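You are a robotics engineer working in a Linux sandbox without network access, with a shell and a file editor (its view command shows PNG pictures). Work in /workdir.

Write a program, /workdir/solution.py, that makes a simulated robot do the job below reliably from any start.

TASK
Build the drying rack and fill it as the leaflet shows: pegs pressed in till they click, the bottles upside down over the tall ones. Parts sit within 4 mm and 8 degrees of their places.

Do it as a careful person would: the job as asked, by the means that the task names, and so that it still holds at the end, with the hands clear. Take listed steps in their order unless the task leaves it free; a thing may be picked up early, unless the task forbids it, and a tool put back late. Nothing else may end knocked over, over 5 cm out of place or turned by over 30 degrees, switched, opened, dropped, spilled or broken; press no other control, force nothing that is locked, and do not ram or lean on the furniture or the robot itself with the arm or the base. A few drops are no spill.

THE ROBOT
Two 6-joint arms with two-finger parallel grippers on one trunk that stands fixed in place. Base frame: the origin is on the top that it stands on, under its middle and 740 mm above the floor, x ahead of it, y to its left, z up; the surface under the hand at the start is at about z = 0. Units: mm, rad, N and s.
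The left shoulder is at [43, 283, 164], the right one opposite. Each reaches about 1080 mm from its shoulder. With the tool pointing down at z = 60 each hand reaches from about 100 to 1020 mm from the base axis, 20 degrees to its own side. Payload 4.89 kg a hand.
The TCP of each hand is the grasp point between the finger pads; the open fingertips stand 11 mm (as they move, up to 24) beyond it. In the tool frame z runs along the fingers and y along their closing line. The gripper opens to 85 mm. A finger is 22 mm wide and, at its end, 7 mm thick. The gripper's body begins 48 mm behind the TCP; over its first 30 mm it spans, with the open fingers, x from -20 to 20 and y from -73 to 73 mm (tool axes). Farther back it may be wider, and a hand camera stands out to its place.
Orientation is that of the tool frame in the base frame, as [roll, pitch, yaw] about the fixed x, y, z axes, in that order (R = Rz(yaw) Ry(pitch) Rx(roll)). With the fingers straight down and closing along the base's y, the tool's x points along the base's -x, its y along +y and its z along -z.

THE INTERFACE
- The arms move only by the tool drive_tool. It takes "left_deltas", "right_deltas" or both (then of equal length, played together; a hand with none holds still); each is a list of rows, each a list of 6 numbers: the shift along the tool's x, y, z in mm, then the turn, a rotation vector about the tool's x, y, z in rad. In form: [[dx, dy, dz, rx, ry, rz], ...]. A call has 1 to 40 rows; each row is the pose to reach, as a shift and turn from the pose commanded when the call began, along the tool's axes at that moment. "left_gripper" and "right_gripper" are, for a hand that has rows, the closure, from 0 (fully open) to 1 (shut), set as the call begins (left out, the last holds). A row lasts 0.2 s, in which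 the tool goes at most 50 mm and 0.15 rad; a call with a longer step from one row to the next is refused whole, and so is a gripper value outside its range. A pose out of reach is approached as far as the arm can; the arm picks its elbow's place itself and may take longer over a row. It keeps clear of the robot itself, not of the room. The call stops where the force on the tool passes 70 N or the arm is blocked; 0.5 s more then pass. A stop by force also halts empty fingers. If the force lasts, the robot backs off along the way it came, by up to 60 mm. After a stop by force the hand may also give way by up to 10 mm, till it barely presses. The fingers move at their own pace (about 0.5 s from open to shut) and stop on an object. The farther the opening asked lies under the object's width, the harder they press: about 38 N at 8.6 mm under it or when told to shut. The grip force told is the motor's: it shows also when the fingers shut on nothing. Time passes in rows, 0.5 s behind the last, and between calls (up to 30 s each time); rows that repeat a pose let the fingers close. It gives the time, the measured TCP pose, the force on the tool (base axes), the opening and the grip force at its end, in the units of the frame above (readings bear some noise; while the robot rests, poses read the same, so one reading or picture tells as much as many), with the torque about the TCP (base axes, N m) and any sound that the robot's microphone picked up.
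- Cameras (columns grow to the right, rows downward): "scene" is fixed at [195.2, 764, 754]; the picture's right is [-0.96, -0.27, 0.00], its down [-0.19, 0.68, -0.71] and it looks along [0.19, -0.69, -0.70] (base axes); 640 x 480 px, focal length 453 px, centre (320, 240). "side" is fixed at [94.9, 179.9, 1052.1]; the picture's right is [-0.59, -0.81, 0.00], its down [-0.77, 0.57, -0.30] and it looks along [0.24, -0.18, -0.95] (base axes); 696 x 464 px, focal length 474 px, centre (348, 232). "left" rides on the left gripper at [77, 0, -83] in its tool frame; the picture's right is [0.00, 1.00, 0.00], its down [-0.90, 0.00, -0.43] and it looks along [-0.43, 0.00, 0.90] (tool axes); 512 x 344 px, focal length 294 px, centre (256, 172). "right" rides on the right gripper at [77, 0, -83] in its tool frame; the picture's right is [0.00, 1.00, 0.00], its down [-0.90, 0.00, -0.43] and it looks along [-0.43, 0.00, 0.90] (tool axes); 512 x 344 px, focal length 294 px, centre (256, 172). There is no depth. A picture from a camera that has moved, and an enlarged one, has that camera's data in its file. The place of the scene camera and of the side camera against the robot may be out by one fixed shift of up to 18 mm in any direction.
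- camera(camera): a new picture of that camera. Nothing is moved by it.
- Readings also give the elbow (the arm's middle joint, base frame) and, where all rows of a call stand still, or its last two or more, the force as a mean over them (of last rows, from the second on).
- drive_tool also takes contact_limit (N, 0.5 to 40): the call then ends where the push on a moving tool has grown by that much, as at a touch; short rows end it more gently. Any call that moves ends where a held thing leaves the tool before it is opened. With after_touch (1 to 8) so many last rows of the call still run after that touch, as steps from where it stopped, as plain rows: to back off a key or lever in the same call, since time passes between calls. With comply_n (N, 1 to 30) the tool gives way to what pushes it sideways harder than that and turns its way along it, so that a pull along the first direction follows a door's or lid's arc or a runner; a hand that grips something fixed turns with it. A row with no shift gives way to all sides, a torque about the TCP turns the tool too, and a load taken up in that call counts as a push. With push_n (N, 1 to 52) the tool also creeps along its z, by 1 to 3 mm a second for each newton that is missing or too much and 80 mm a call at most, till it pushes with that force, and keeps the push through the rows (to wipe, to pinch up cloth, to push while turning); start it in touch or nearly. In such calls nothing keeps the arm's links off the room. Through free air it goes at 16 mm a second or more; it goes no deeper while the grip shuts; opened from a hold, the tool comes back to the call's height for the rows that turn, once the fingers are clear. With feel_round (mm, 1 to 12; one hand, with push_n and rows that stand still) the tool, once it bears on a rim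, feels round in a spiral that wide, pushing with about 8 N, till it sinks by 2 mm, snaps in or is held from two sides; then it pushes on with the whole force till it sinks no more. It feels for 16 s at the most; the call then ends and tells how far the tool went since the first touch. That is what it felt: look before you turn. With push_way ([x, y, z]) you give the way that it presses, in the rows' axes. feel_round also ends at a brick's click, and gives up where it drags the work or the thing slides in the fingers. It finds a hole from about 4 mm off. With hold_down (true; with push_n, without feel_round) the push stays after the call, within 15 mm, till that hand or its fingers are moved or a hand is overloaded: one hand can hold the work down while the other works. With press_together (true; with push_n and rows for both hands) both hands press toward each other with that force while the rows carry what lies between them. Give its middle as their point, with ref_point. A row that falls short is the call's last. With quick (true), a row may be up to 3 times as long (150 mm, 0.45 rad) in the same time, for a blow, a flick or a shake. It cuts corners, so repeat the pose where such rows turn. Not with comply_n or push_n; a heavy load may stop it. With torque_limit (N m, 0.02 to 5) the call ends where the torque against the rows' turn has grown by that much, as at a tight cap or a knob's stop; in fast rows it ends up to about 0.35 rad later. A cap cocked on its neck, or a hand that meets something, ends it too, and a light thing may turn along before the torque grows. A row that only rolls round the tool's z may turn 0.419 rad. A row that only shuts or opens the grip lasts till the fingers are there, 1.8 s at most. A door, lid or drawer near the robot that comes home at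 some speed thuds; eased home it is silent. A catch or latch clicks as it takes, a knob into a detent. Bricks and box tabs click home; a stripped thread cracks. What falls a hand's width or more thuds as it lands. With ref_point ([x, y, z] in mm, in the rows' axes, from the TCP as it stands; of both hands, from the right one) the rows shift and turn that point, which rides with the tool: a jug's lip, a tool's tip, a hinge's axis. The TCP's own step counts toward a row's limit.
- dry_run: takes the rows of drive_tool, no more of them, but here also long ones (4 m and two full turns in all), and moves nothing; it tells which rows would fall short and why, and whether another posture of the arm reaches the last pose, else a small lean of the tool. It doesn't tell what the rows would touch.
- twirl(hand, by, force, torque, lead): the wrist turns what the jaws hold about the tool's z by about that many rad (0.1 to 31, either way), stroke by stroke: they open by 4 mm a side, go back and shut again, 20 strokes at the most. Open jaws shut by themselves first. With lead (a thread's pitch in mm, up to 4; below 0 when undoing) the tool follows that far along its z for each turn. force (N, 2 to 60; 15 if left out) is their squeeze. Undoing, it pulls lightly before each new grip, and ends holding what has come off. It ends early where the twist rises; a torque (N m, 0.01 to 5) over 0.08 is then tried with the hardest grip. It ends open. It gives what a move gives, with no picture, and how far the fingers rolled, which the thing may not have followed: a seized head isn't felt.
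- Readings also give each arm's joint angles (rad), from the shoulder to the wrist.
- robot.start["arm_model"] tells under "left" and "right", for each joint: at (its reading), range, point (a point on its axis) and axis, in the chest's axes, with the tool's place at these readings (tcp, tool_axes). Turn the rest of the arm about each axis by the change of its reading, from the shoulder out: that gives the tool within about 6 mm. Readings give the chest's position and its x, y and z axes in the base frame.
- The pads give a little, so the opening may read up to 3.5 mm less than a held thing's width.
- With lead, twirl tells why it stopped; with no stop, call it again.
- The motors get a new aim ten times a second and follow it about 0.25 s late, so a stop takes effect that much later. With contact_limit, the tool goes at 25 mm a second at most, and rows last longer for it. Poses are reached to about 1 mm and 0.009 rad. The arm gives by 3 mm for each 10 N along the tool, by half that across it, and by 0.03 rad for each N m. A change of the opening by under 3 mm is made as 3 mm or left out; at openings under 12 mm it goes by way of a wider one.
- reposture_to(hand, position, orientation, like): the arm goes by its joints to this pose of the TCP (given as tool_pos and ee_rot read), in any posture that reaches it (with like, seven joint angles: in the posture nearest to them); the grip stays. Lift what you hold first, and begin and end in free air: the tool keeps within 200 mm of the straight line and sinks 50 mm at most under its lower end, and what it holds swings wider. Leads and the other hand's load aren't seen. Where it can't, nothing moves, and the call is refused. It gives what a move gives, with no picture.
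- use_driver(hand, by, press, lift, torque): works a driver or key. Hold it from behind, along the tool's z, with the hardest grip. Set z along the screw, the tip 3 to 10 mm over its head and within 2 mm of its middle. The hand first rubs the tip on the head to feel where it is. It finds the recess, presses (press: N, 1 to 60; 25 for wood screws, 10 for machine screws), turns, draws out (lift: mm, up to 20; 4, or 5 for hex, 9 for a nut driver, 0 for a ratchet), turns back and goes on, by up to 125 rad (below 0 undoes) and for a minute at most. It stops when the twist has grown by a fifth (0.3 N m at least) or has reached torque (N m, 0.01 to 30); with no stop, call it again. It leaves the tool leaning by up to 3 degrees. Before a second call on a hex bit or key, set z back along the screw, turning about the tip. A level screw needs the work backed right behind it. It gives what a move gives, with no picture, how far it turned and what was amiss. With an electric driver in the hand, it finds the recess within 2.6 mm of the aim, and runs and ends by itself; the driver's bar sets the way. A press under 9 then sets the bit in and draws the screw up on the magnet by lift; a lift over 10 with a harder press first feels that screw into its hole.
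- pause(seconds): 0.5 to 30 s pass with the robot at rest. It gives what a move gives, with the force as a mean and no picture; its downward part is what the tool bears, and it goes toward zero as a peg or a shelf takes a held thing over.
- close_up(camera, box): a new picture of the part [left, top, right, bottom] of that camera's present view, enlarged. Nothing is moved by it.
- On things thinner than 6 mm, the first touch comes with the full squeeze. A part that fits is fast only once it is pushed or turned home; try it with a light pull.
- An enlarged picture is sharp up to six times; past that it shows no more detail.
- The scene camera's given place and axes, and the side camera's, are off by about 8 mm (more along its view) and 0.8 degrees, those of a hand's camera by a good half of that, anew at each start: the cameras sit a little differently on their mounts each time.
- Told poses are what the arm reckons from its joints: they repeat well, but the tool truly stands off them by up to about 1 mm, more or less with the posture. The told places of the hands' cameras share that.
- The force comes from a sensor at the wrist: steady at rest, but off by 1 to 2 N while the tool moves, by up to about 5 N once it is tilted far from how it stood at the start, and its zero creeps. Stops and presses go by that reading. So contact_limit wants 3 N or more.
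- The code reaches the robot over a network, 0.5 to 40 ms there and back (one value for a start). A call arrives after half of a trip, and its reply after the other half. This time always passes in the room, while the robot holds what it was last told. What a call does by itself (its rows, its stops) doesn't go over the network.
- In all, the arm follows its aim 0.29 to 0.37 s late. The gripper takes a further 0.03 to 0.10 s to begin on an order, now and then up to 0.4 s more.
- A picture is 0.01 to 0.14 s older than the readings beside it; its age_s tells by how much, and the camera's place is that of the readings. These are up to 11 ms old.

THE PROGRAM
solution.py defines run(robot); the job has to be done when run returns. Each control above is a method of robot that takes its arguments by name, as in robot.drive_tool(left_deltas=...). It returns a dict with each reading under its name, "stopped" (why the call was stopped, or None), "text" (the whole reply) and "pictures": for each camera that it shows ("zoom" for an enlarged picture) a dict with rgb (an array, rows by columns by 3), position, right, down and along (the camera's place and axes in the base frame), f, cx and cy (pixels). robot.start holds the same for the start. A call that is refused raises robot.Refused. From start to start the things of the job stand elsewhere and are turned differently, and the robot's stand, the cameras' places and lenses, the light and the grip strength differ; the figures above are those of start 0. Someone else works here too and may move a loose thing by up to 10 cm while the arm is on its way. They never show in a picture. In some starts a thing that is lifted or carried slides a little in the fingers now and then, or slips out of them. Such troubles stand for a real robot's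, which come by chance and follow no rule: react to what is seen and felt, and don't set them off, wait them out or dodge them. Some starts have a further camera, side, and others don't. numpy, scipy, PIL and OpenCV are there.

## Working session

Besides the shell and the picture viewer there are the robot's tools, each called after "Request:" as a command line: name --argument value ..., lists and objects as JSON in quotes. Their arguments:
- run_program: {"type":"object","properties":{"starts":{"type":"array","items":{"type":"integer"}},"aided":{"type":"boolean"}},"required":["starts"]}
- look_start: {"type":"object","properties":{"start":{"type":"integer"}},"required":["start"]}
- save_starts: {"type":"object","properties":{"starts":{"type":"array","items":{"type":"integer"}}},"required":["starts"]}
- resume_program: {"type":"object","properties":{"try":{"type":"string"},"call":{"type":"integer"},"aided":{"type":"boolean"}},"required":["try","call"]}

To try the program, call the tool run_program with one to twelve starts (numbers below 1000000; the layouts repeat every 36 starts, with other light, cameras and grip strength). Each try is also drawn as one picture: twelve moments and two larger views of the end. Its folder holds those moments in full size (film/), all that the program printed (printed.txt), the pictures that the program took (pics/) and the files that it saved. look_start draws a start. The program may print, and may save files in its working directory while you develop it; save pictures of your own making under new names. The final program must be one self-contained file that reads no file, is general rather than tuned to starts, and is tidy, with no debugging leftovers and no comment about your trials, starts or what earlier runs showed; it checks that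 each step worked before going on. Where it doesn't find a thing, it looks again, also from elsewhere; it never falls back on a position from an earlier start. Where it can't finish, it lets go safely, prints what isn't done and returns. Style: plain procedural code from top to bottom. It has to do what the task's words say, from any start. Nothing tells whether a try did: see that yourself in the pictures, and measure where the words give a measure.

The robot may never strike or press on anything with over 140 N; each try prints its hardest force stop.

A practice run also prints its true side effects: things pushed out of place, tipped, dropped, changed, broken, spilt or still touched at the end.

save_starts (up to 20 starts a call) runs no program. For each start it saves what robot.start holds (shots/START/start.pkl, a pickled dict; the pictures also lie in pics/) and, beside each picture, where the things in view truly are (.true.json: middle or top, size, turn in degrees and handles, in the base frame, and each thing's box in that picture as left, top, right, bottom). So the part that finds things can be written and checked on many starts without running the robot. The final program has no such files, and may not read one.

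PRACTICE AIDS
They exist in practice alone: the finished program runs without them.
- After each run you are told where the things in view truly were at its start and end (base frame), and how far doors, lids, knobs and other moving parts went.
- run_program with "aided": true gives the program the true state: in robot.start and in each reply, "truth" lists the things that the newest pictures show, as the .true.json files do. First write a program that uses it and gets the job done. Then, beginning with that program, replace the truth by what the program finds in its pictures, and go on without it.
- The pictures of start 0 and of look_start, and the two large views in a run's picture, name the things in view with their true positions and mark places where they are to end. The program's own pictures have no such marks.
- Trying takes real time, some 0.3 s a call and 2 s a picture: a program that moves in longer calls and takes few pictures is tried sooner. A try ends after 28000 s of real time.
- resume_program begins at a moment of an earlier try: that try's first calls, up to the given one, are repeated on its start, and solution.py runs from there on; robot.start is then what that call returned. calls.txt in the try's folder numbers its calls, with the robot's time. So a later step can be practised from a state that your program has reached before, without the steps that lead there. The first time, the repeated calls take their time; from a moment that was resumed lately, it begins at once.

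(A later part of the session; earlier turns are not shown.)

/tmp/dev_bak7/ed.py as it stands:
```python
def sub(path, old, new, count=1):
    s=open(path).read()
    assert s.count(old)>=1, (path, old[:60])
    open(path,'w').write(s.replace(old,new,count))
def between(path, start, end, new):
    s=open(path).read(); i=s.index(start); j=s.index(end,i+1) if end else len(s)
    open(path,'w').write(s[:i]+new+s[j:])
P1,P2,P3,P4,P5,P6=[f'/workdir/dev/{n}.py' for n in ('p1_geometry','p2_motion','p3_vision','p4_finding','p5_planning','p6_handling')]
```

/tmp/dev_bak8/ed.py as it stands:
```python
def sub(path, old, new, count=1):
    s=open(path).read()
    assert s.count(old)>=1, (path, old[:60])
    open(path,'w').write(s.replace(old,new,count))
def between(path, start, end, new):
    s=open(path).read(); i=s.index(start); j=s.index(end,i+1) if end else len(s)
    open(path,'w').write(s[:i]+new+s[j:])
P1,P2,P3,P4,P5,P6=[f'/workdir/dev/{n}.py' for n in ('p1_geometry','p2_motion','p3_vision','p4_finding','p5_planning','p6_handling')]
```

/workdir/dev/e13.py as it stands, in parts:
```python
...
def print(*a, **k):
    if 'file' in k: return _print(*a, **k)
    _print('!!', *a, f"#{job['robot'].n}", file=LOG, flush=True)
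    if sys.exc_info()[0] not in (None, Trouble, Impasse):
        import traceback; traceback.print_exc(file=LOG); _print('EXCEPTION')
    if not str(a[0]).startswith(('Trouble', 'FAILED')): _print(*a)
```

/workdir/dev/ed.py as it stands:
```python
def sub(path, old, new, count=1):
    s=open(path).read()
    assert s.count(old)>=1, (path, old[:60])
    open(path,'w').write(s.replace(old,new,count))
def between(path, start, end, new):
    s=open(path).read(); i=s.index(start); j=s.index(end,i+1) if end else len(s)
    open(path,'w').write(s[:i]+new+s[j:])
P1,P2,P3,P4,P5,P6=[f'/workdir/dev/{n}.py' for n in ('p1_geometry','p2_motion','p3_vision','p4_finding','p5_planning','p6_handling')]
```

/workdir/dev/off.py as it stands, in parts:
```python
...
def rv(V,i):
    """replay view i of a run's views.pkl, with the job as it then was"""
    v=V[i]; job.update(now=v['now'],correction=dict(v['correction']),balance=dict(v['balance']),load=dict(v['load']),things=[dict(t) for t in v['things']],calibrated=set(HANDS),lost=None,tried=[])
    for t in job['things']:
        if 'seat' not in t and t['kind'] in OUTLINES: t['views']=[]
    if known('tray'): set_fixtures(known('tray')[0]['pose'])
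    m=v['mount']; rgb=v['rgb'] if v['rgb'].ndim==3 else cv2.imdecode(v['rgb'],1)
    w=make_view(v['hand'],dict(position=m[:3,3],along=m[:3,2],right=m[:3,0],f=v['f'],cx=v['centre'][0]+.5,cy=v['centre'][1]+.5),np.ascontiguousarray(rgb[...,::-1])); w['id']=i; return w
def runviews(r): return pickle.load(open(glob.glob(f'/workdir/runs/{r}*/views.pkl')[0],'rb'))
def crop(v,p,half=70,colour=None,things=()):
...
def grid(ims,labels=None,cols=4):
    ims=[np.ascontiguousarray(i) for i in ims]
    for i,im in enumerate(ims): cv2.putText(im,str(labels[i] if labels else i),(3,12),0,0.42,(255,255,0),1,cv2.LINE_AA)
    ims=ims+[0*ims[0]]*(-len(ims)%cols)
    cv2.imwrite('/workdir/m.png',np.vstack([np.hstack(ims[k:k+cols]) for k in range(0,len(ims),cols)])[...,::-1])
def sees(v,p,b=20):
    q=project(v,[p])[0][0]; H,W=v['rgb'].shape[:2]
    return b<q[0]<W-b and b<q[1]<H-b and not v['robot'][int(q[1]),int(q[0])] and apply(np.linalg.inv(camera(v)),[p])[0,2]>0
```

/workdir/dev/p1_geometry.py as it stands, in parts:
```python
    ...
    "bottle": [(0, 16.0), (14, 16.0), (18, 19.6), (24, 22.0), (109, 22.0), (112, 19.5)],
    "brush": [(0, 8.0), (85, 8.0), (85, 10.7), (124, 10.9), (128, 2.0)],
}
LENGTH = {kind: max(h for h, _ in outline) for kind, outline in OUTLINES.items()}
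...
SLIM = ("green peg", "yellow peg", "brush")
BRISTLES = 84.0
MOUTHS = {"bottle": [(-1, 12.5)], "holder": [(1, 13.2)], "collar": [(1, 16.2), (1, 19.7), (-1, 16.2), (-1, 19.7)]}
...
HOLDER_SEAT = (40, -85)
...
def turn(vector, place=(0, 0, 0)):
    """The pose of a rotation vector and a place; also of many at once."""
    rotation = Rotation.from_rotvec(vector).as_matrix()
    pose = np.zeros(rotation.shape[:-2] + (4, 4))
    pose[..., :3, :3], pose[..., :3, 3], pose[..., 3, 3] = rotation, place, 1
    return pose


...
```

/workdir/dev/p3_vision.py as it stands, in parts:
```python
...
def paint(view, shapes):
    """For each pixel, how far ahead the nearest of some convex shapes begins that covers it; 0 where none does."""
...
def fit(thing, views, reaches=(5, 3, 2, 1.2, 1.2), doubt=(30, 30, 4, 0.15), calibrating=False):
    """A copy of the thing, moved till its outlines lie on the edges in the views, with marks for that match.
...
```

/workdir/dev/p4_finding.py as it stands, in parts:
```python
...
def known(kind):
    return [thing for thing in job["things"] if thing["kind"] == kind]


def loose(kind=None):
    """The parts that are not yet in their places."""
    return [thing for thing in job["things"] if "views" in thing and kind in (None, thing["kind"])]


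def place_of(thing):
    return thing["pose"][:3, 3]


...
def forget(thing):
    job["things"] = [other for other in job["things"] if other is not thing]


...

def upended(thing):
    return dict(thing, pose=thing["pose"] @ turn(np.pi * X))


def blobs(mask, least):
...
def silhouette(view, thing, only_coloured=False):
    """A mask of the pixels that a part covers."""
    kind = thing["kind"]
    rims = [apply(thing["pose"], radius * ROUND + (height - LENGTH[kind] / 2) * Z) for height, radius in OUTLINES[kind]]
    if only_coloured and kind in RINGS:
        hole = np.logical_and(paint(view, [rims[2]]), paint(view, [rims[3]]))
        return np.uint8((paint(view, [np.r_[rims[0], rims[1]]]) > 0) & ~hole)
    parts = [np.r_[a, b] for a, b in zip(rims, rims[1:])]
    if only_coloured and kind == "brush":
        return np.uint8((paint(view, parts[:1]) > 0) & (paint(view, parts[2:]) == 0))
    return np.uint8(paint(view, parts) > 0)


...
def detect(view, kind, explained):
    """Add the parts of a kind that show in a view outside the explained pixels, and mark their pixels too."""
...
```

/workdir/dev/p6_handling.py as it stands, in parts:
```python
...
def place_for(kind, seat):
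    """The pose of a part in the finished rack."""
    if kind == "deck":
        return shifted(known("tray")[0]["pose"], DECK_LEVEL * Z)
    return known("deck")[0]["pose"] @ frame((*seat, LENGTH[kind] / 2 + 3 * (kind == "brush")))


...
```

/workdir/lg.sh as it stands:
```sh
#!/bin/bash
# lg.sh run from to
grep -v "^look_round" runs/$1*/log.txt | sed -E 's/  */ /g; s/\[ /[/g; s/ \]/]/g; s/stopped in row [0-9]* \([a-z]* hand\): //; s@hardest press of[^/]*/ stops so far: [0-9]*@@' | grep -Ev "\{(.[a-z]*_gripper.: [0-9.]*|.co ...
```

```bash
cd /workdir && cp -r dev /tmp/dev_bak9; ./lg.sh 034_start31 667 735 | cut -c1-190
```

```text
667:DROP brush [410.49 -351.72 220.48]
668: #1300 right {'right_gripper': 0.65} pos [461.8 -337.1 329.9] F [-0.9 0.2 -0.3] gap 30.0 grip 0.1 | heard: thud
669:!! Trouble: test drop. #1301
670:!! Trouble: the brush has slipped out of the right hand. #1301
671:survey [] #1301 t1772
672: scan v230 right {'brush': 1}
673:take ['brush', (40, -85)] #1306 t1774
674: plan brush [468.07 -349.93 17.19] z[-0.94 0.35 -0.01] m0.55: left put lean 45 pitch 45 grip [-22.63 0. 43.61] open 29.5
675: scan v231 left {'brush': 1}
676: plan brush [470.95 -351. 13.82] z[-0.94 0.35 0.03] m0.54: left put lean 43 pitch 45 grip [-28.28 0. 51.26] open 29.5
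677: scan v232 left {'brush': 1}
678: fit take brush v[233] [468.96 -349.33 15.06] d[-1.13 0.58 0.23] 0.9deg m0.60 s1.00 
679: fit take brush v[231, 233] [469.04 -349.29 15.37] d[-1.05 0.62 0.55] 0.6deg m0.54 s1.00 
680: fit take brush v[234] [468.03 -349. 15.58] d[-1.01 0.3 0.22] 0.3deg m0.58 s1.00 
681: fit take brush v[231, 233, 234] [468.17 -348.98 15.57] d[-0.86 0.31 0.21] 0.2deg m0.57 s1.00 
682: close left False err [0.25 0.01 0.04] gap 14.0 grip 0.2 F [-1.0, 1.0, -0.4]
683:!! Trouble: the brush was missed by the fingers. #1327
684:survey [] #1327 t1806
685: scan v235 right {'brush': 1}
686:take ['brush', (40, -85)] #1332 t1807
687: plan brush [473.29 -351.86 18.43] z[-0.94 0.35 0.03] m0.56: left put lean 43 pitch 45 grip [22.63 0. 40.61] open 29.5
688: scan v236 left {'brush': 1}
689: plan brush [472.34 -351.5 14.08] z[-0.94 0.35 0.03] m0.53: left put lean 43 pitch 45 grip [28.28 0. 51.26] open 29.5
690: scan v237 left {'brush': 1}
691: fit take brush v[238] [472.14 -350.67 15.66] d[-0.19 0.02 0.4] 1.6deg m0.52 s1.00 
692: fit take brush v[236, 238] [472.28 -350.66 15.31] d[-0.05 0.03 0.05] 0.2deg m0.53 s1.00 
693: fit take brush v[239] [471.34 -350.44 16.04] d[-0.94 0.23 0.73] 0.6deg m0.54 s1.00 
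694: fit take brush v[236, 238, 239] [471.83 -350.56 15.27] d[-0.45 0.1 -0.04] 0.2deg m0.52 s1.00 
695: close left False err [0.17 0.17 0.48] gap 14.8 grip 0.2 F [-0.6, 0.9, -0.5]
696:!! Trouble: the brush was missed by the fingers. #1351
697:survey [] #1351 t1837
698: scan v240 right {'brush': 1}
699:take ['brush', (40, -85)] #1356 t1838
700: plan brush [473.83 -351.94 18.13] z[-0.94 0.35 0.02] m0.54: right put lean 34 pitch 55 grip [-26.21 0. 36.33] open 29.5
701: scan v241 right {'brush': 1}
702: upended brush
703: plan brush [489.41 -357.64 14.49] z[0.94 -0.34 -0.04] m0.57: right lay aside lean 2 pitch 90 grip [40. 0. 14.98] open 29.5
704: scan v242 right {'brush': 1}
705: fit take brush v[243] [491.09 -358.14 14.76] d[1.2 -0.48 0.11] 0.6deg m0.71 s0.82 
706: fit take brush v[240, 241, 243] [490.18 -357.83 14.61] d[0.29 -0.17 -0.04] 0.6deg m0.61 s1.00 
707: fit take brush v[244] [490.72 -357.71 14.45] d[0.55 0.12 -0.16] 1.9deg m0.66 s0.78 
708: fit take brush v[240, 241, 243, 244] [490.16 -357.7 14.78] d[-0.01 0.13 0.17] 0.1deg m0.61 s1.00 
709: close right False err [-0.16 -0.09 -0.07] gap 15.6 grip 2.4 F [0.1, -0.1, -0.2]
710:!! Trouble: the brush was missed by the fingers. #1379
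711:survey [] #1379 t1878
712: scan v245 right {'brush': 1}
713:take ['brush', (40, -85)] #1384 t1880
714: plan brush [488.32 -357.34 17.86] z[0.94 -0.35 -0.02] m0.57: right put lean 39 pitch 55 grip [26.21 0. 38.33] open 29.5
715: scan v246 right {'brush': 1}
716: plan brush [502.84 -362.69 18.13] z[0.94 -0.34 -0.02] m0.66: right lay aside lean 13 pitch 78 grip [31.3 0. 21.63] open 29.5
717: scan v247 right {'brush': 1}
718: fit take brush v[248] [504.46 -362.83 17.22] d[0.71 -0.08 -0.5] 1.2deg m0.62 s1.00 
719: fit take brush v[245, 248] [504.17 -362.93 17.51] d[0.42 -0.18 -0.2] 1.3deg m0.62 s1.00 
720: fit take brush v[249] [505.23 -363. 16.7] d[1.06 -0.07 -0.81] 0.2deg m0.66 s1.00 
721: fit take brush v[245, 248, 249] [505.14 -363.14 16.44] d[0.96 -0.21 -1.07] 1.1deg m0.64 s1.00 
722: close right True err [-0.43 0.8 -0.76] gap 21.4 grip 20.1 F [-0.1, 0.2, 0.5]
723:hand_over ['right'] #1404 t1906
724: fit find_in_hand brush v[250, 251] [368.71 -195.81 333.77] d[2.01 1.27 -1.96] 2.2deg m0.74 s0.77 
725: close left True err [0.86 0.11 0.12] gap 21.4 grip 19.4 F [-1.7, -1.0, 0.4]
726:put ['left', (40, -85)] #1416 t1926
727: fit check_grip brush v[252] [365.54 -86.86 201.81] d[-0.52 -0.42 0.56] 0.6deg m0.66 s0.83 
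728: fit refit_deck deck v[253] [320.45 -21.23 23.51] d[0.6 0.31 -0.] 0.0deg m0.72 s0.10 
729: let go at [360.46 -106.16 87.05] tilt 0.1 lean 30 F [-0.8, -1.2, -0.2]
730: fit refit_deck deck v[254] [320.55 -21.35 23.51] d[0.7 0.19 0.] 0.0deg m0.72 s0.11 
731: fit is_seated brush v[254] [360.01 -106.56 90.53] d[-0.41 -0.29 0.01] 0.0deg m0.59 s0.57 
732: seated brush (40, -85) True
733:checkpoint 16 call 1431 time 1942.5
734:inspect [] #1431 t1942
735: fit refit_deck deck v[255] [319.53 -21.21 23.52] d[-0.32 0.33 0.01] 0.0deg m0.87 s0.29 
```

```bash
cd /workdir && cat > /tmp/b1.py <<'E'
exec(open('/workdir/dev/off.py').read())
ims=[];L=[]
for r,ids in (('034_start31',[230,231,240,246]),('034_start32',None),('034_start29',None)):
    V=runviews(r)
    if ids is None:
        ids=[]
        for i,v in enumerate(V):
            t=[t for t in (v['truth'] or []) if 'neck brush' in t['name']]
            if t and t[0]['centre'][2]<30: ids.append(i)
        print(r,ids); ids=ids[:4]
    for i in ids:
        v=rv(V,i); t=[t for t in (V[i]['truth'] or []) if 'neck brush' in t['name']]
        print(r,i,t and t[0], [place_of(b) for b in known('brush')])
        ims.append(crop(v,np.array(t[0]['centre']),110,'pink',known('brush'))); L.append(f'{r[-2:]} {i}')
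grid([cv2.resize(i,None,fx=1.3,fy=1.3) for i in ims],L,3)
E
python3 /tmp/b1.py | cut -c1-330
```

```text
034_start31 230 {'name': 'pink neck brush', 'centre': [516.0, -367.0, 13.0], 'size': [22.0, 22.0, 128.0], 'yaw': 59.0, 'tilt': 92, 'foot_top_z': [-2.0, 29.0]} []
034_start31 231 {'name': 'pink neck brush', 'centre': [516.0, -367.0, 13.0], 'size': [22.0, 22.0, 128.0], 'yaw': 59.0, 'tilt': 92, 'foot_top_z': [-2.0, 29.0]} [array([ 468.07, -349.93,   17.19])]
034_start31 240 {'name': 'pink neck brush', 'centre': [516.0, -367.0, 13.0], 'size': [22.0, 22.0, 128.0], 'yaw': 59.0, 'tilt': 92, 'foot_top_z': [-2.0, 29.0]} []
034_start31 246 {'name': 'pink neck brush', 'centre': [517.0, -368.0, 13.0], 'size': [22.0, 22.0, 128.0], 'yaw': 59.0, 'tilt': 92, 'foot_top_z': [-2.0, 29.0]} [array([ 488.32, -357.34,   17.86])]
034_start32 [274, 275, 276, 277, 278, 279, 280, 281, 282, 283, 284, 285, 286, 287, 288, 289, 290, 291, 292, 293, 294, 295, 296, 297, 298, 299, 300, 301, 302, 303, 304, 305, 306, 307, 308, 309, 310, 311, 312, 313, 314, 315, 316, 317, 318, 319, 320, 321, 322, 323, 324, 325, 326]
034_start32 274 {'name': 'pink neck brush', 'centre': [371.0, -286.0, 16.0], 'size': [22.0, 22.0, 128.0], 'yaw': -49.0, 'tilt': 88, 'foot_top_z': [-1.0, 34.0]} []
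034_start32 275 {'name': 'pink neck brush', 'centre': [371.0, -286.0, 16.0], 'size': [22.0, 22.0, 128.0], 'yaw': -49.0, 'tilt': 88, 'foot_top_z': [-1.0, 34.0]} [array([ 410.34, -252.05,   16.94])]
034_start32 276 {'name': 'pink neck brush', 'centre': [371.0, -286.0, 16.0], 'size': [22.0, 22.0, 128.0], 'yaw': -49.0, 'tilt': 88, 'foot_top_z': [-1.0, 34.0]} [array([ 410.36, -252.91,   13.86])]
034_start32 277 {'name': 'pink neck brush', 'centre': [371.0, -286.0, 16.0], 'size': [22.0, 22.0, 128.0], 'yaw': -49.0, 'tilt': 88, 'foot_top_z': [-1.0, 34.0]} [array([ 410.24, -252.81,   14.06])]
034_start29 [237, 238, 239, 240, 241, 242, 243, 244, 245, 246, 247, 248, 249, 250, 251, 252, 253, 254, 255, 256, 257, 258, 259, 260, 261, 262, 263, 264, 265, 266, 267, 268, 269, 270, 271, 272, 273, 274, 275, 276, 277, 278, 279, 280, 281, 282, 283, 284, 285, 286, 287, 288, 289, 290, 291, 292, 293, 294, 295, 296, 297, 298, 299, 30
034_start29 237 {'name': 'pink neck brush', 'centre': [104.0, 6.0, 10.0], 'size': [22.0, 22.0, 128.0], 'yaw': 123.0, 'tilt': 88, 'foot_top_z': [-5.0, 25.0]} []
034_start29 238 {'name': 'pink neck brush', 'centre': [104.0, 6.0, 10.0], 'size': [22.0, 22.0, 128.0], 'yaw': 123.0, 'tilt': 88, 'foot_top_z': [-5.0, 25.0]} [array([143.  ,  23.29,   9.73])]
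034_start29 239 {'name': 'pink neck brush', 'centre': [104.0, 6.0, 10.0], 'size': [22.0, 22.0, 128.0], 'yaw': 123.0, 'tilt': 88, 'foot_top_z': [-5.0, 25.0]} []
034_start29 240 {'name': 'pink neck brush', 'centre': [104.0, 6.0, 10.0], 'size': [22.0, 22.0, 128.0], 'yaw': 123.0, 'tilt': 88, 'foot_top_z': [-5.0, 25.0]} [array([135.81,  20.48,  10.46])]
```

View /workdir/m.png

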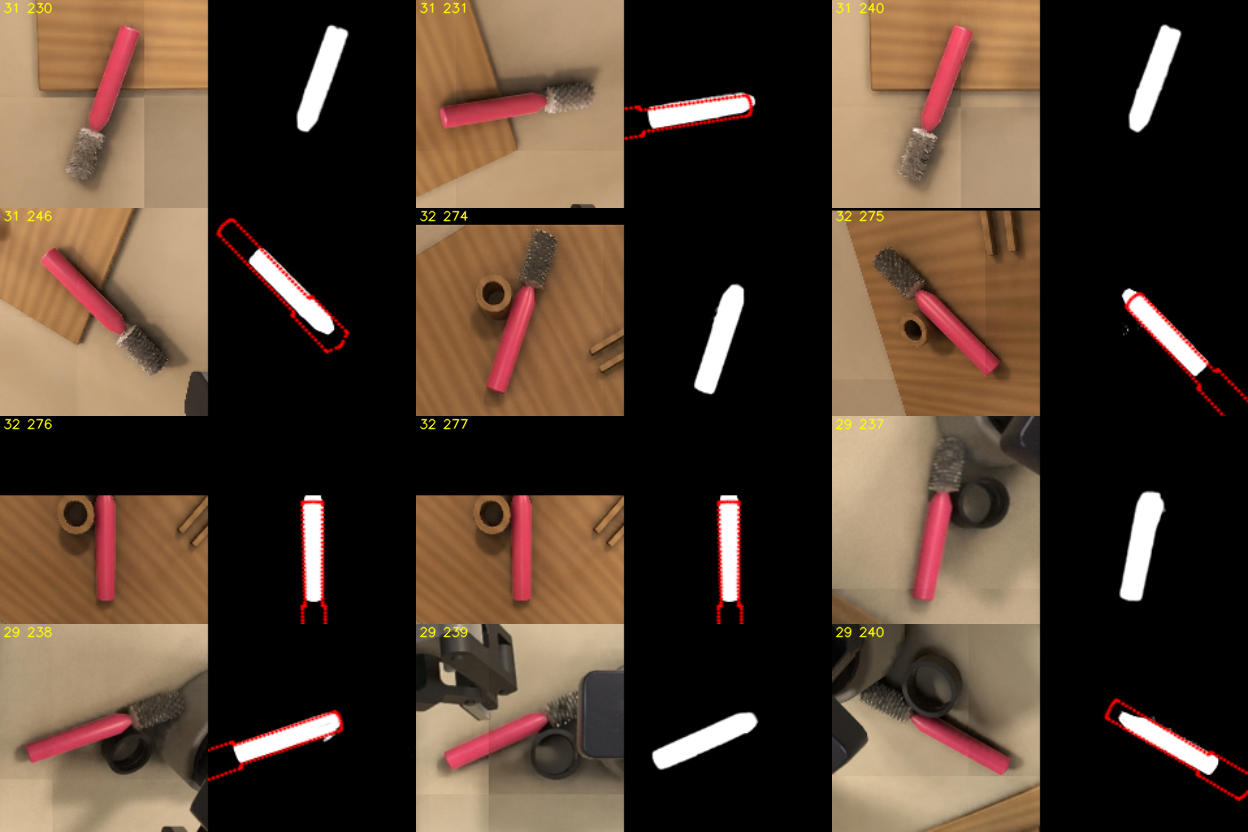

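```bash
cd /workdir && cat > /tmp/b2.py <<'E'
exec(open('/workdir/dev/off.py').read())
import sys
res=[]
for r in ('034_start31','034_start32','034_start29','033_start11','033_start14','032_start10','032_start27'):
    V=runviews(r); n={'ly':0,'st':0,'in':0}
    for i,w in enumerate(V):
        t=[t for t in (w['truth'] or []) if 'neck brush' in t['name']]
        if not t or w['load']['left'] or w['load']['right'] or i<14 or w['f']>700: continue
        c=np.array(t[0]['centre']); cls='ly' if c[2]<30 else 'st' if c[2]<75 else 'in'
        if n[cls]>=(10 if cls=='ly' else 5): continue
        v=rv(V,i)
        if not sees(v,c,60): continue
        n[cls]+=1
        if cls=='in':
            part={"kind":'brush',"pose":place_for('brush',HOLDER_SEAT)}
            f=fit(part,[v],(4,2,1.2,1.2),(4,4,.3,.005)); res.append((cls,r,i,np.linalg.norm((place_of(f)-c)[:2]),f['match'])); continue
        for b in known('brush'): forget(b)
        detect(v,'brush',v['robot'].copy())
        b=known('brush')
        res.append((cls,r,i,np.linalg.norm(place_of(b[0])-c) if b else -1,b[0]['match'] if b else 0))
for cls in ('ly','st','in'):
    print(cls,' '.join(f"{e:.0f}/{m:.2f}" for c,r,i,e,m in res if c==cls))
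E
python3 /tmp/b2.py; python3 - <<'E'
import sys; sys.path.insert(0,'/workdir/dev')
from ed import *
sub(P1,'"brush": [(0, 8.0), (85, 8.0), (85, 10.7), (124, 10.9), (128, 2.0)],','"brush": [(0, 8.0), (76, 8.0), (86, 4.5), (86, 10.7), (124, 10.9), (128, 2.0)],')
sub(P1,'BRISTLES = 84.0','BRISTLES = 85.0')
sub(P4,'''def upended(thing):
    return dict(thing, pose=thing["pose"] @ turn(np.pi * X))''','''def upended(thing):
    """A part turned end for end about the middle of its coloured length."""
    bare = LENGTH["brush"] - BRISTLES if thing["kind"] == "brush" else 0
    return dict(thing, pose=thing["pose"] @ turn(np.pi * X, -bare * Z))''')
sub(P4,'(paint(view, parts[:1]) > 0) & (paint(view, parts[2:]) == 0)','(paint(view, parts[:2]) > 0) & (paint(view, parts[3:]) == 0)')
E
python3 /tmp/b2.py
```

```text
ly 51/0.55 45/0.57 58/0.58 59/0.59 60/0.60 46/0.57 27/0.60 47/0.56 47/0.57 78/0.53 52/0.59 26/0.64 47/0.60 53/0.58 27/0.59 53/0.57 44/0.58 45/0.66 45/0.69 -1/0.00 42/0.58 35/0.55 42/0.59 42/0.55 29/0.54 26/0.58 43/0.60 48/0.63 48/0.63 51/0.64
st 2/0.82 0/0.84 4/0.79 2/0.84 2/0.86 1/0.86 -1/0.00 10/0.76 2/0.75 6/0.66 3/0.77 5/0.77 1/0.79 7/0.77 2/0.76 1/0.85 1/0.86 3/0.82 9/0.69 8/0.74 2/0.76 2/0.84 4/0.73 84/0.70 5/0.77 -1/0.00 6/0.79 -1/0.00 -1/0.00 4/0.79 4/0.80 2/0.82 6/0.79 11/0.75 -1/0.00
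in 0/0.62 0/0.64 1/0.65 1/0.71 1/0.65 1/0.74 1/0.64 1/0.66 1/0.82 1/0.53 1/0.74 1/0.71 2/0.59 1/0.69 0/0.75 1/0.53 0/0.75 1/0.78 1/0.56 1/0.76
ly 5/0.74 4/0.79 6/0.61 7/0.86 6/0.80 4/0.80 3/0.81 4/0.82 4/0.86 3/0.81 1/0.80 2/0.82 1/0.91 0/0.78 2/0.81 1/0.81 2/0.70 1/0.77 2/0.85 2/0.77 -1/0.00 1/0.78 2/0.78 5/0.71 1/0.79 4/0.71 2/0.76 2/0.86 2/0.88 4/0.92
st 2/0.82 0/0.85 4/0.79 2/0.85 -1/0.00 1/0.87 -1/0.00 7/0.74 1/0.77 4/0.72 2/0.78 5/0.75 1/0.81 6/0.75 2/0.74 1/0.87 1/0.84 3/0.81 14/0.64 2/0.65 2/0.78 1/0.84 4/0.73 10/0.70 4/0.73 -1/0.00 6/0.80 -1/0.00 -1/0.00 4/0.80 4/0.82 2/0.82 6/0.81 7/0.72 5/0.80
in 1/0.58 1/0.67 1/0.65 1/0.70 1/0.71 1/0.73 1/0.71 1/0.68 1/0.84 1/0.52 1/0.71 1/0.72 2/0.60 1/0.71 1/0.77 1/0.57 0/0.77 1/0.74 1/0.60 1/0.75
```

```bash
cd /workdir && for d in runs/02[5-9]* runs/03[0-3]*; do [ -f $d/log.txt ] && echo "$d $(tail -1 $d/log.txt | cut -c1-20) | $(grep '!!' $d/log.txt | grep -v 'rack is built\|stopped' | sed -E 's/!! Trouble: //; s/ #[0-9]+//; s/the //g; s/ hand//g' | cut -c1-40 | uniq -c | tr -s ' ' | tr '\n' ';' | cut -c1-260)"; done
```

```text
runs/025_start12 0 -20 30 45 90 right | 
runs/026_start12  | 
runs/027_start6 TRIAL depth 8 off 2. | 
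runs/028_start6    #928 right {} pos | 
runs/029_start0 end 1043 1565.2 |  1 yellow peg was missed by fingers.; 1 yellow peg has slid in right.; 1 yellow peg does not sit as it should.; 1 yellow peg has slipped out of left.; 1 holder is no longer where it was.; 2 seal has slipped out of right.;
runs/029_start12 end 950 1453.4 |  2 seal has slipped out of right.;
runs/029_start19 end 928 1301.1 |  1 green peg lies otherwise than it seemed.; 1 green peg is no longer where it was.; 1 yellow peg lies otherwise than it seemed; 1 something is in way to yellow peg.; 1 collar is no longer where it was.; 1 seal has slipped out of right.; 1 !! Stopping: no seal
runs/029_start2 end 962 1435.7 |  5 yellow peg was missed by fingers.; 4 collar is no longer where it was.; 1 seal has slipped out of right.; 4 seal was missed by fingers.; 1 !! aborted too many troubles;
runs/029_start33    fit refit_deck de |  1 yellow peg lies otherwise than it seemed;
runs/029_start4 end 1712 2047.5 |  1 yellow peg was missed by fingers.; 1 collar is no longer where it was.; 4 there is no free way for right arm.; 1 seal has slipped out of right.; 1 seal was missed by fingers.; 1 seal has slipped out of right.; 5 seal was missed by fingers.; 1 seal lies othe
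runs/029_start7 end 913 1274.5 |  1 green peg is no longer where it was.; 1 yellow peg is no longer where it was.; 1 yellow peg does not sit as it should.; 1 yellow peg is no longer where it was.; 2 yellow peg lies otherwise than it seemed; 1 yellow peg has slid in left.; 1 deck has come out 
runs/029_start9 take ['green peg', ( |  1 green peg lies otherwise than it seemed.;
runs/030_start12 90 [[278.0, 47.0, 26 | 
runs/031_start19 end 1015 1385.7 MB 8 |  1 green peg lies otherwise than it seemed.; 1 collar lies otherwise than it seemed.; 1 seal is no longer where it was.; 1 bottle lies otherwise than it seemed.; 1 brush has slid in right.;
runs/031_start2 end 926 1255.0 MB 54 |  1 deck has slid in left.; 1 yellow peg was not clearly seen in left.; 1 yellow peg has slipped out of left.;
runs/031_start33 end 1053 1468.9 MB 6 |  1 yellow peg lies otherwise than it seemed; 1 yellow peg is no longer where it was.; 1 yellow peg has slipped out of left.; 1 bottle lies otherwise than it seemed.; 1 brush does not go into its place.;
runs/031_start4 end 805 1721.8 MB 52 |  2 deck has slipped out of left.; 1 deck has slid in left.; 1 green peg has slipped out of right.; 1 !! Stopping: yellow peg could not be put; 1 !! Not in place: yellow peg, yellow peg,;
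runs/031_start7 end 1207 1528.4 MB 5 |  1 deck has slid in left.; 1 something is in way to green peg.; 2 green peg is no longer where it was.; 1 yellow peg does not go into its place.; 1 yellow peg has slid in right.; 2 yellow peg does not go into its place.; 1 deck has come out of tray.; 1 deck ha
runs/031_start9 end 1228 1626.6 MB 5 |  1 right arm fell short of its goal.; 1 bottle is no longer where it was.; 1 brush has slid in right.; 18 brush does not go into its place.; 1 !! aborted too many troubles;
runs/032_start10 end 902 1237.3 MB 48 |  1 deck has slid in left.; 1 collar has slid in left.; 1 bottle lies otherwise than it seemed.;
runs/032_start17 end 924 1238.2 MB 57 |  1 deck has slid in left.;
runs/032_start18 end 864 634.0 MB 283 |  21 left camera could not be calibrated.; 1 !! aborted too many troubles;
runs/032_start26 end 924 1210.1 MB 51 |  1 deck is no longer where it was.;
runs/032_start27 end 922 1345.5 MB 12 |  1 green peg has slid in right.; 1 brush is no longer where it was.;
runs/032_start34 end 1009 1319.5 MB 5 |  1 deck has slipped out of left.; 1 yellow peg has slipped out of right.; 1 brush does not go into its place.; 4 brush has slid in right.;
runs/033_start11 end 992 1351.1 MB 47 |  1 brush is no longer where it was.;
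runs/033_start14 end 972 1346.2 MB 53 |  1 deck has slid in left.; 1 yellow peg has slid in right.; 2 holder is no longer where it was.; 2 collar is no longer where it was.;
runs/033_start15 end 913 1238.8 MB 54 |  1 deck is no longer where it was.;
runs/033_start16 end 905 1209.7 MB 52 |  1 yellow peg has slipped out of right.; 1 seal is no longer where it was.;
runs/033_start18 end 980 1120.1 MB 53 |  1 deck has slid in left.; 1 seal has slipped out of right.; 1 !! Stopping: no seal was found that can ; 1 !! Not in place: seal, bottle, bottle, b;
runs/033_start20 end 922 1271.1 MB 52 |  1 yellow peg has slipped out of right.; 1 bottle has slid in left.;
```

```bash
cd /workdir && ./lg.sh 034_start25 538 572 | cut -c1-170; ./lg.sh 034_start35 615 650 | cut -c1-170
```

```text
538:DROP bottle [416.45 -64.21 638.55]
539: #1130 right {'right_gripper': 0.39} pos [373.4 -89.9 683.4] F [-0.4 1. -0.9] gap 52.4 grip 0.1 | heard: thud
540:!! Trouble: test drop. #1131
541:!! Trouble: the bottle has slipped out of the right hand. #1131
542:survey [] #1131 t1512
543: scan v195 right {'bottle': 2, 'brush': 1}
544: scan v196 right {'bottle': 2, 'brush': 1}
545: scan v197 left {'bottle': 3, 'brush': 1}
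546:take ['bottle', (40, 84)] #1146 t1522
547: plan bottle [405.96 -77.81 30.] z[0.57 0.81 0.16] m0.57: left put lean 51 pitch 30 grip [17.5 0. 43.15] open 52.0
548: scan v198 left {'bottle': 2, 'brush': 1}
549:!! Trouble: the bottle is no longer where it was. #1151
550:survey [] #1151 t1528
551: scan v199 right {'bottle': 2, 'brush': 1}
552: scan v200 right {'bottle': 2, 'brush': 1}
553: scan v201 left {'bottle': 3, 'brush': 1}
554:take ['bottle', (40, 84)] #1166 t1540
555: plan bottle [405.79 -77.43 29.56] z[0.57 0.81 0.15] m0.56: left put lean 51 pitch 30 grip [17.5 0. 43.15] open 52.0
556: scan v202 left {'bottle': 2, 'brush': 1}
557:!! Trouble: the bottle is no longer where it was. #1171
558:survey [] #1171 t1545
559: scan v203 right {'bottle': 2, 'brush': 1}
560: scan v204 right {'bottle': 2, 'brush': 1}
561: scan v205 left {'bottle': 3, 'brush': 1}
562:take ['bottle', (40, 84)] #1186 t1555
563: plan bottle [406.32 -77.66 29.14] z[0.56 0.81 0.16] m0.58: left put lean 51 pitch 30 grip [21. 0. 43.21] open 52.0
564: scan v206 left {'bottle': 2, 'brush': 1}
565:!! Trouble: the bottle is no longer where it was. #1191
566:survey [] #1191 t1560
567: scan v207 right {'bottle': 2, 'brush': 1}
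568: scan v208 right {'bottle': 2, 'brush': 1}
569: scan v209 left {'bottle': 3, 'brush': 1}
570:take ['bottle', (40, 84)] #1206 t1570
571: plan bottle [406.13 -77.78 29.15] z[0.56 0.81 0.16] m0.58: left put lean 51 pitch 30 grip [17.5 0. 43.15] open 52.0
572: scan v210 left {'bottle': 2, 'brush': 1}
615:DROP bottle [307.45 -165.86 334.22]
616: #1266 right {'right_gripper': 0.39} pos [340.6 -189. 348.9] F [-2.8 1.9 -0.2] gap 52.0 grip 0.1 | heard: thud
617:!! Trouble: test drop. #1267
618:!! Trouble: the bottle has slipped out of the right hand. #1267
619:survey [] #1267 t1675
620: scan v221 right {'bottle': 1, 'brush': 1}
621: scan v222 right {'bottle': 1, 'brush': 1}
622: scan v223 right {'bottle': 1, 'brush': 1}
623: scan v224 right {'bottle': 1, 'brush': 1}
624: scan v225 right {'bottle': 2, 'brush': 1}
625:take ['bottle', (40, 26)] #1292 t1692
626: plan bottle [332.35 -75.23 80.21] z[-0.09 0.02 -1.] m0.53: right hand over lean 5 pitch 180 grip [0. 0. 20.84] open 52.0
627: scan v226 right {'bottle': 1, 'brush': 1}
628:!! Trouble: the bottle is no longer where it was. #1297
629:survey [] #1297 t1700
630: scan v227 right {'collar': 1, 'bottle': 1, 'brush': 1}
631: scan v228 right {'bottle': 1, 'brush': 1}
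632: scan v229 left {'bottle': 2, 'brush': 1}
633:take ['bottle', (40, 26)] #1312 t1712
634: plan bottle [326.02 -94.76 47.68] z[-0.65 0.75 0.11] m0.63: right put lean 41 pitch 45 grip [9.9 0. 25.74] open 48.5
635: scan v230 right {'bottle': 1, 'brush': 1}
636:!! Trouble: the bottle is no longer where it was. #1317
637:survey [] #1317 t1717
638: scan v231 right {'bottle': 1, 'brush': 1}
639: scan v232 right {'bottle': 1, 'brush': 1}
640: scan v233 right {'bottle': 1, 'brush': 1}
641: scan v234 left {'bottle': 2, 'brush': 1}
642:take ['bottle', (40, 26)] #1337 t1727
643: plan bottle [327.99 -94.92 49.39] z[-0.7 0.71 -0.01] m0.60: right hand over lean 28 pitch 115 grip [0. 0. 15.84] open 52.0
644: scan v235 right {'bottle': 1, 'brush': 1}
645:!! Trouble: the bottle is no longer where it was. #1342
646:survey [] #1342 t1735
647: scan v236 right {'bottle': 1, 'brush': 1}
648: scan v237 right {'bottle': 1, 'brush': 1}
649: scan v238 right {'bottle': 2, 'brush': 1}
650:take ['bottle', (40, 26)] #1357 t1744
```

```bash
cd /workdir && cat > /tmp/b3.py <<'E'
exec(open('/workdir/dev/off.py').read())
ims=[];L=[]
for r,ids,c in (('034_start25',[195,196,197,198,199,200],(403,-61,56)),('034_start35',[221,222,225,226,229,230],(325,-73,75))):
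    V=runviews(r)
    for i in ids:
        v=rv(V,i); t=min([t for t in (V[i]['truth'] or []) if 'bottle' in t['name']],key=lambda t:np.linalg.norm(np.subtract(t['centre'],c)),default=None)
        if i==ids[0]: print(r,i,t)
        ims.append(crop(v,np.array(c),130,'blue',loose('bottle'))); L.append(f'{r[-2:]} {i}')
grid([cv2.resize(i,None,fx=1.3,fy=1.3) for i in ims],L,3)
E
python3 /tmp/b3.py | cut -c1-330
```

```text
034_start25 195 {'name': 'small blue bottle', 'centre': [403.0, -61.0, 56.0], 'size': [44.0, 44.0, 112.0], 'yaw': 97.0, 'tilt': 51, 'foot_top_z': [-1.0, 114.0]}
034_start35 221 {'name': 'small blue bottle', 'centre': [326.0, -73.0, 78.0], 'size': [44.0, 44.0, 112.0], 'yaw': -100.0, 'tilt': 40, 'foot_top_z': [20.0, 136.0]}
```

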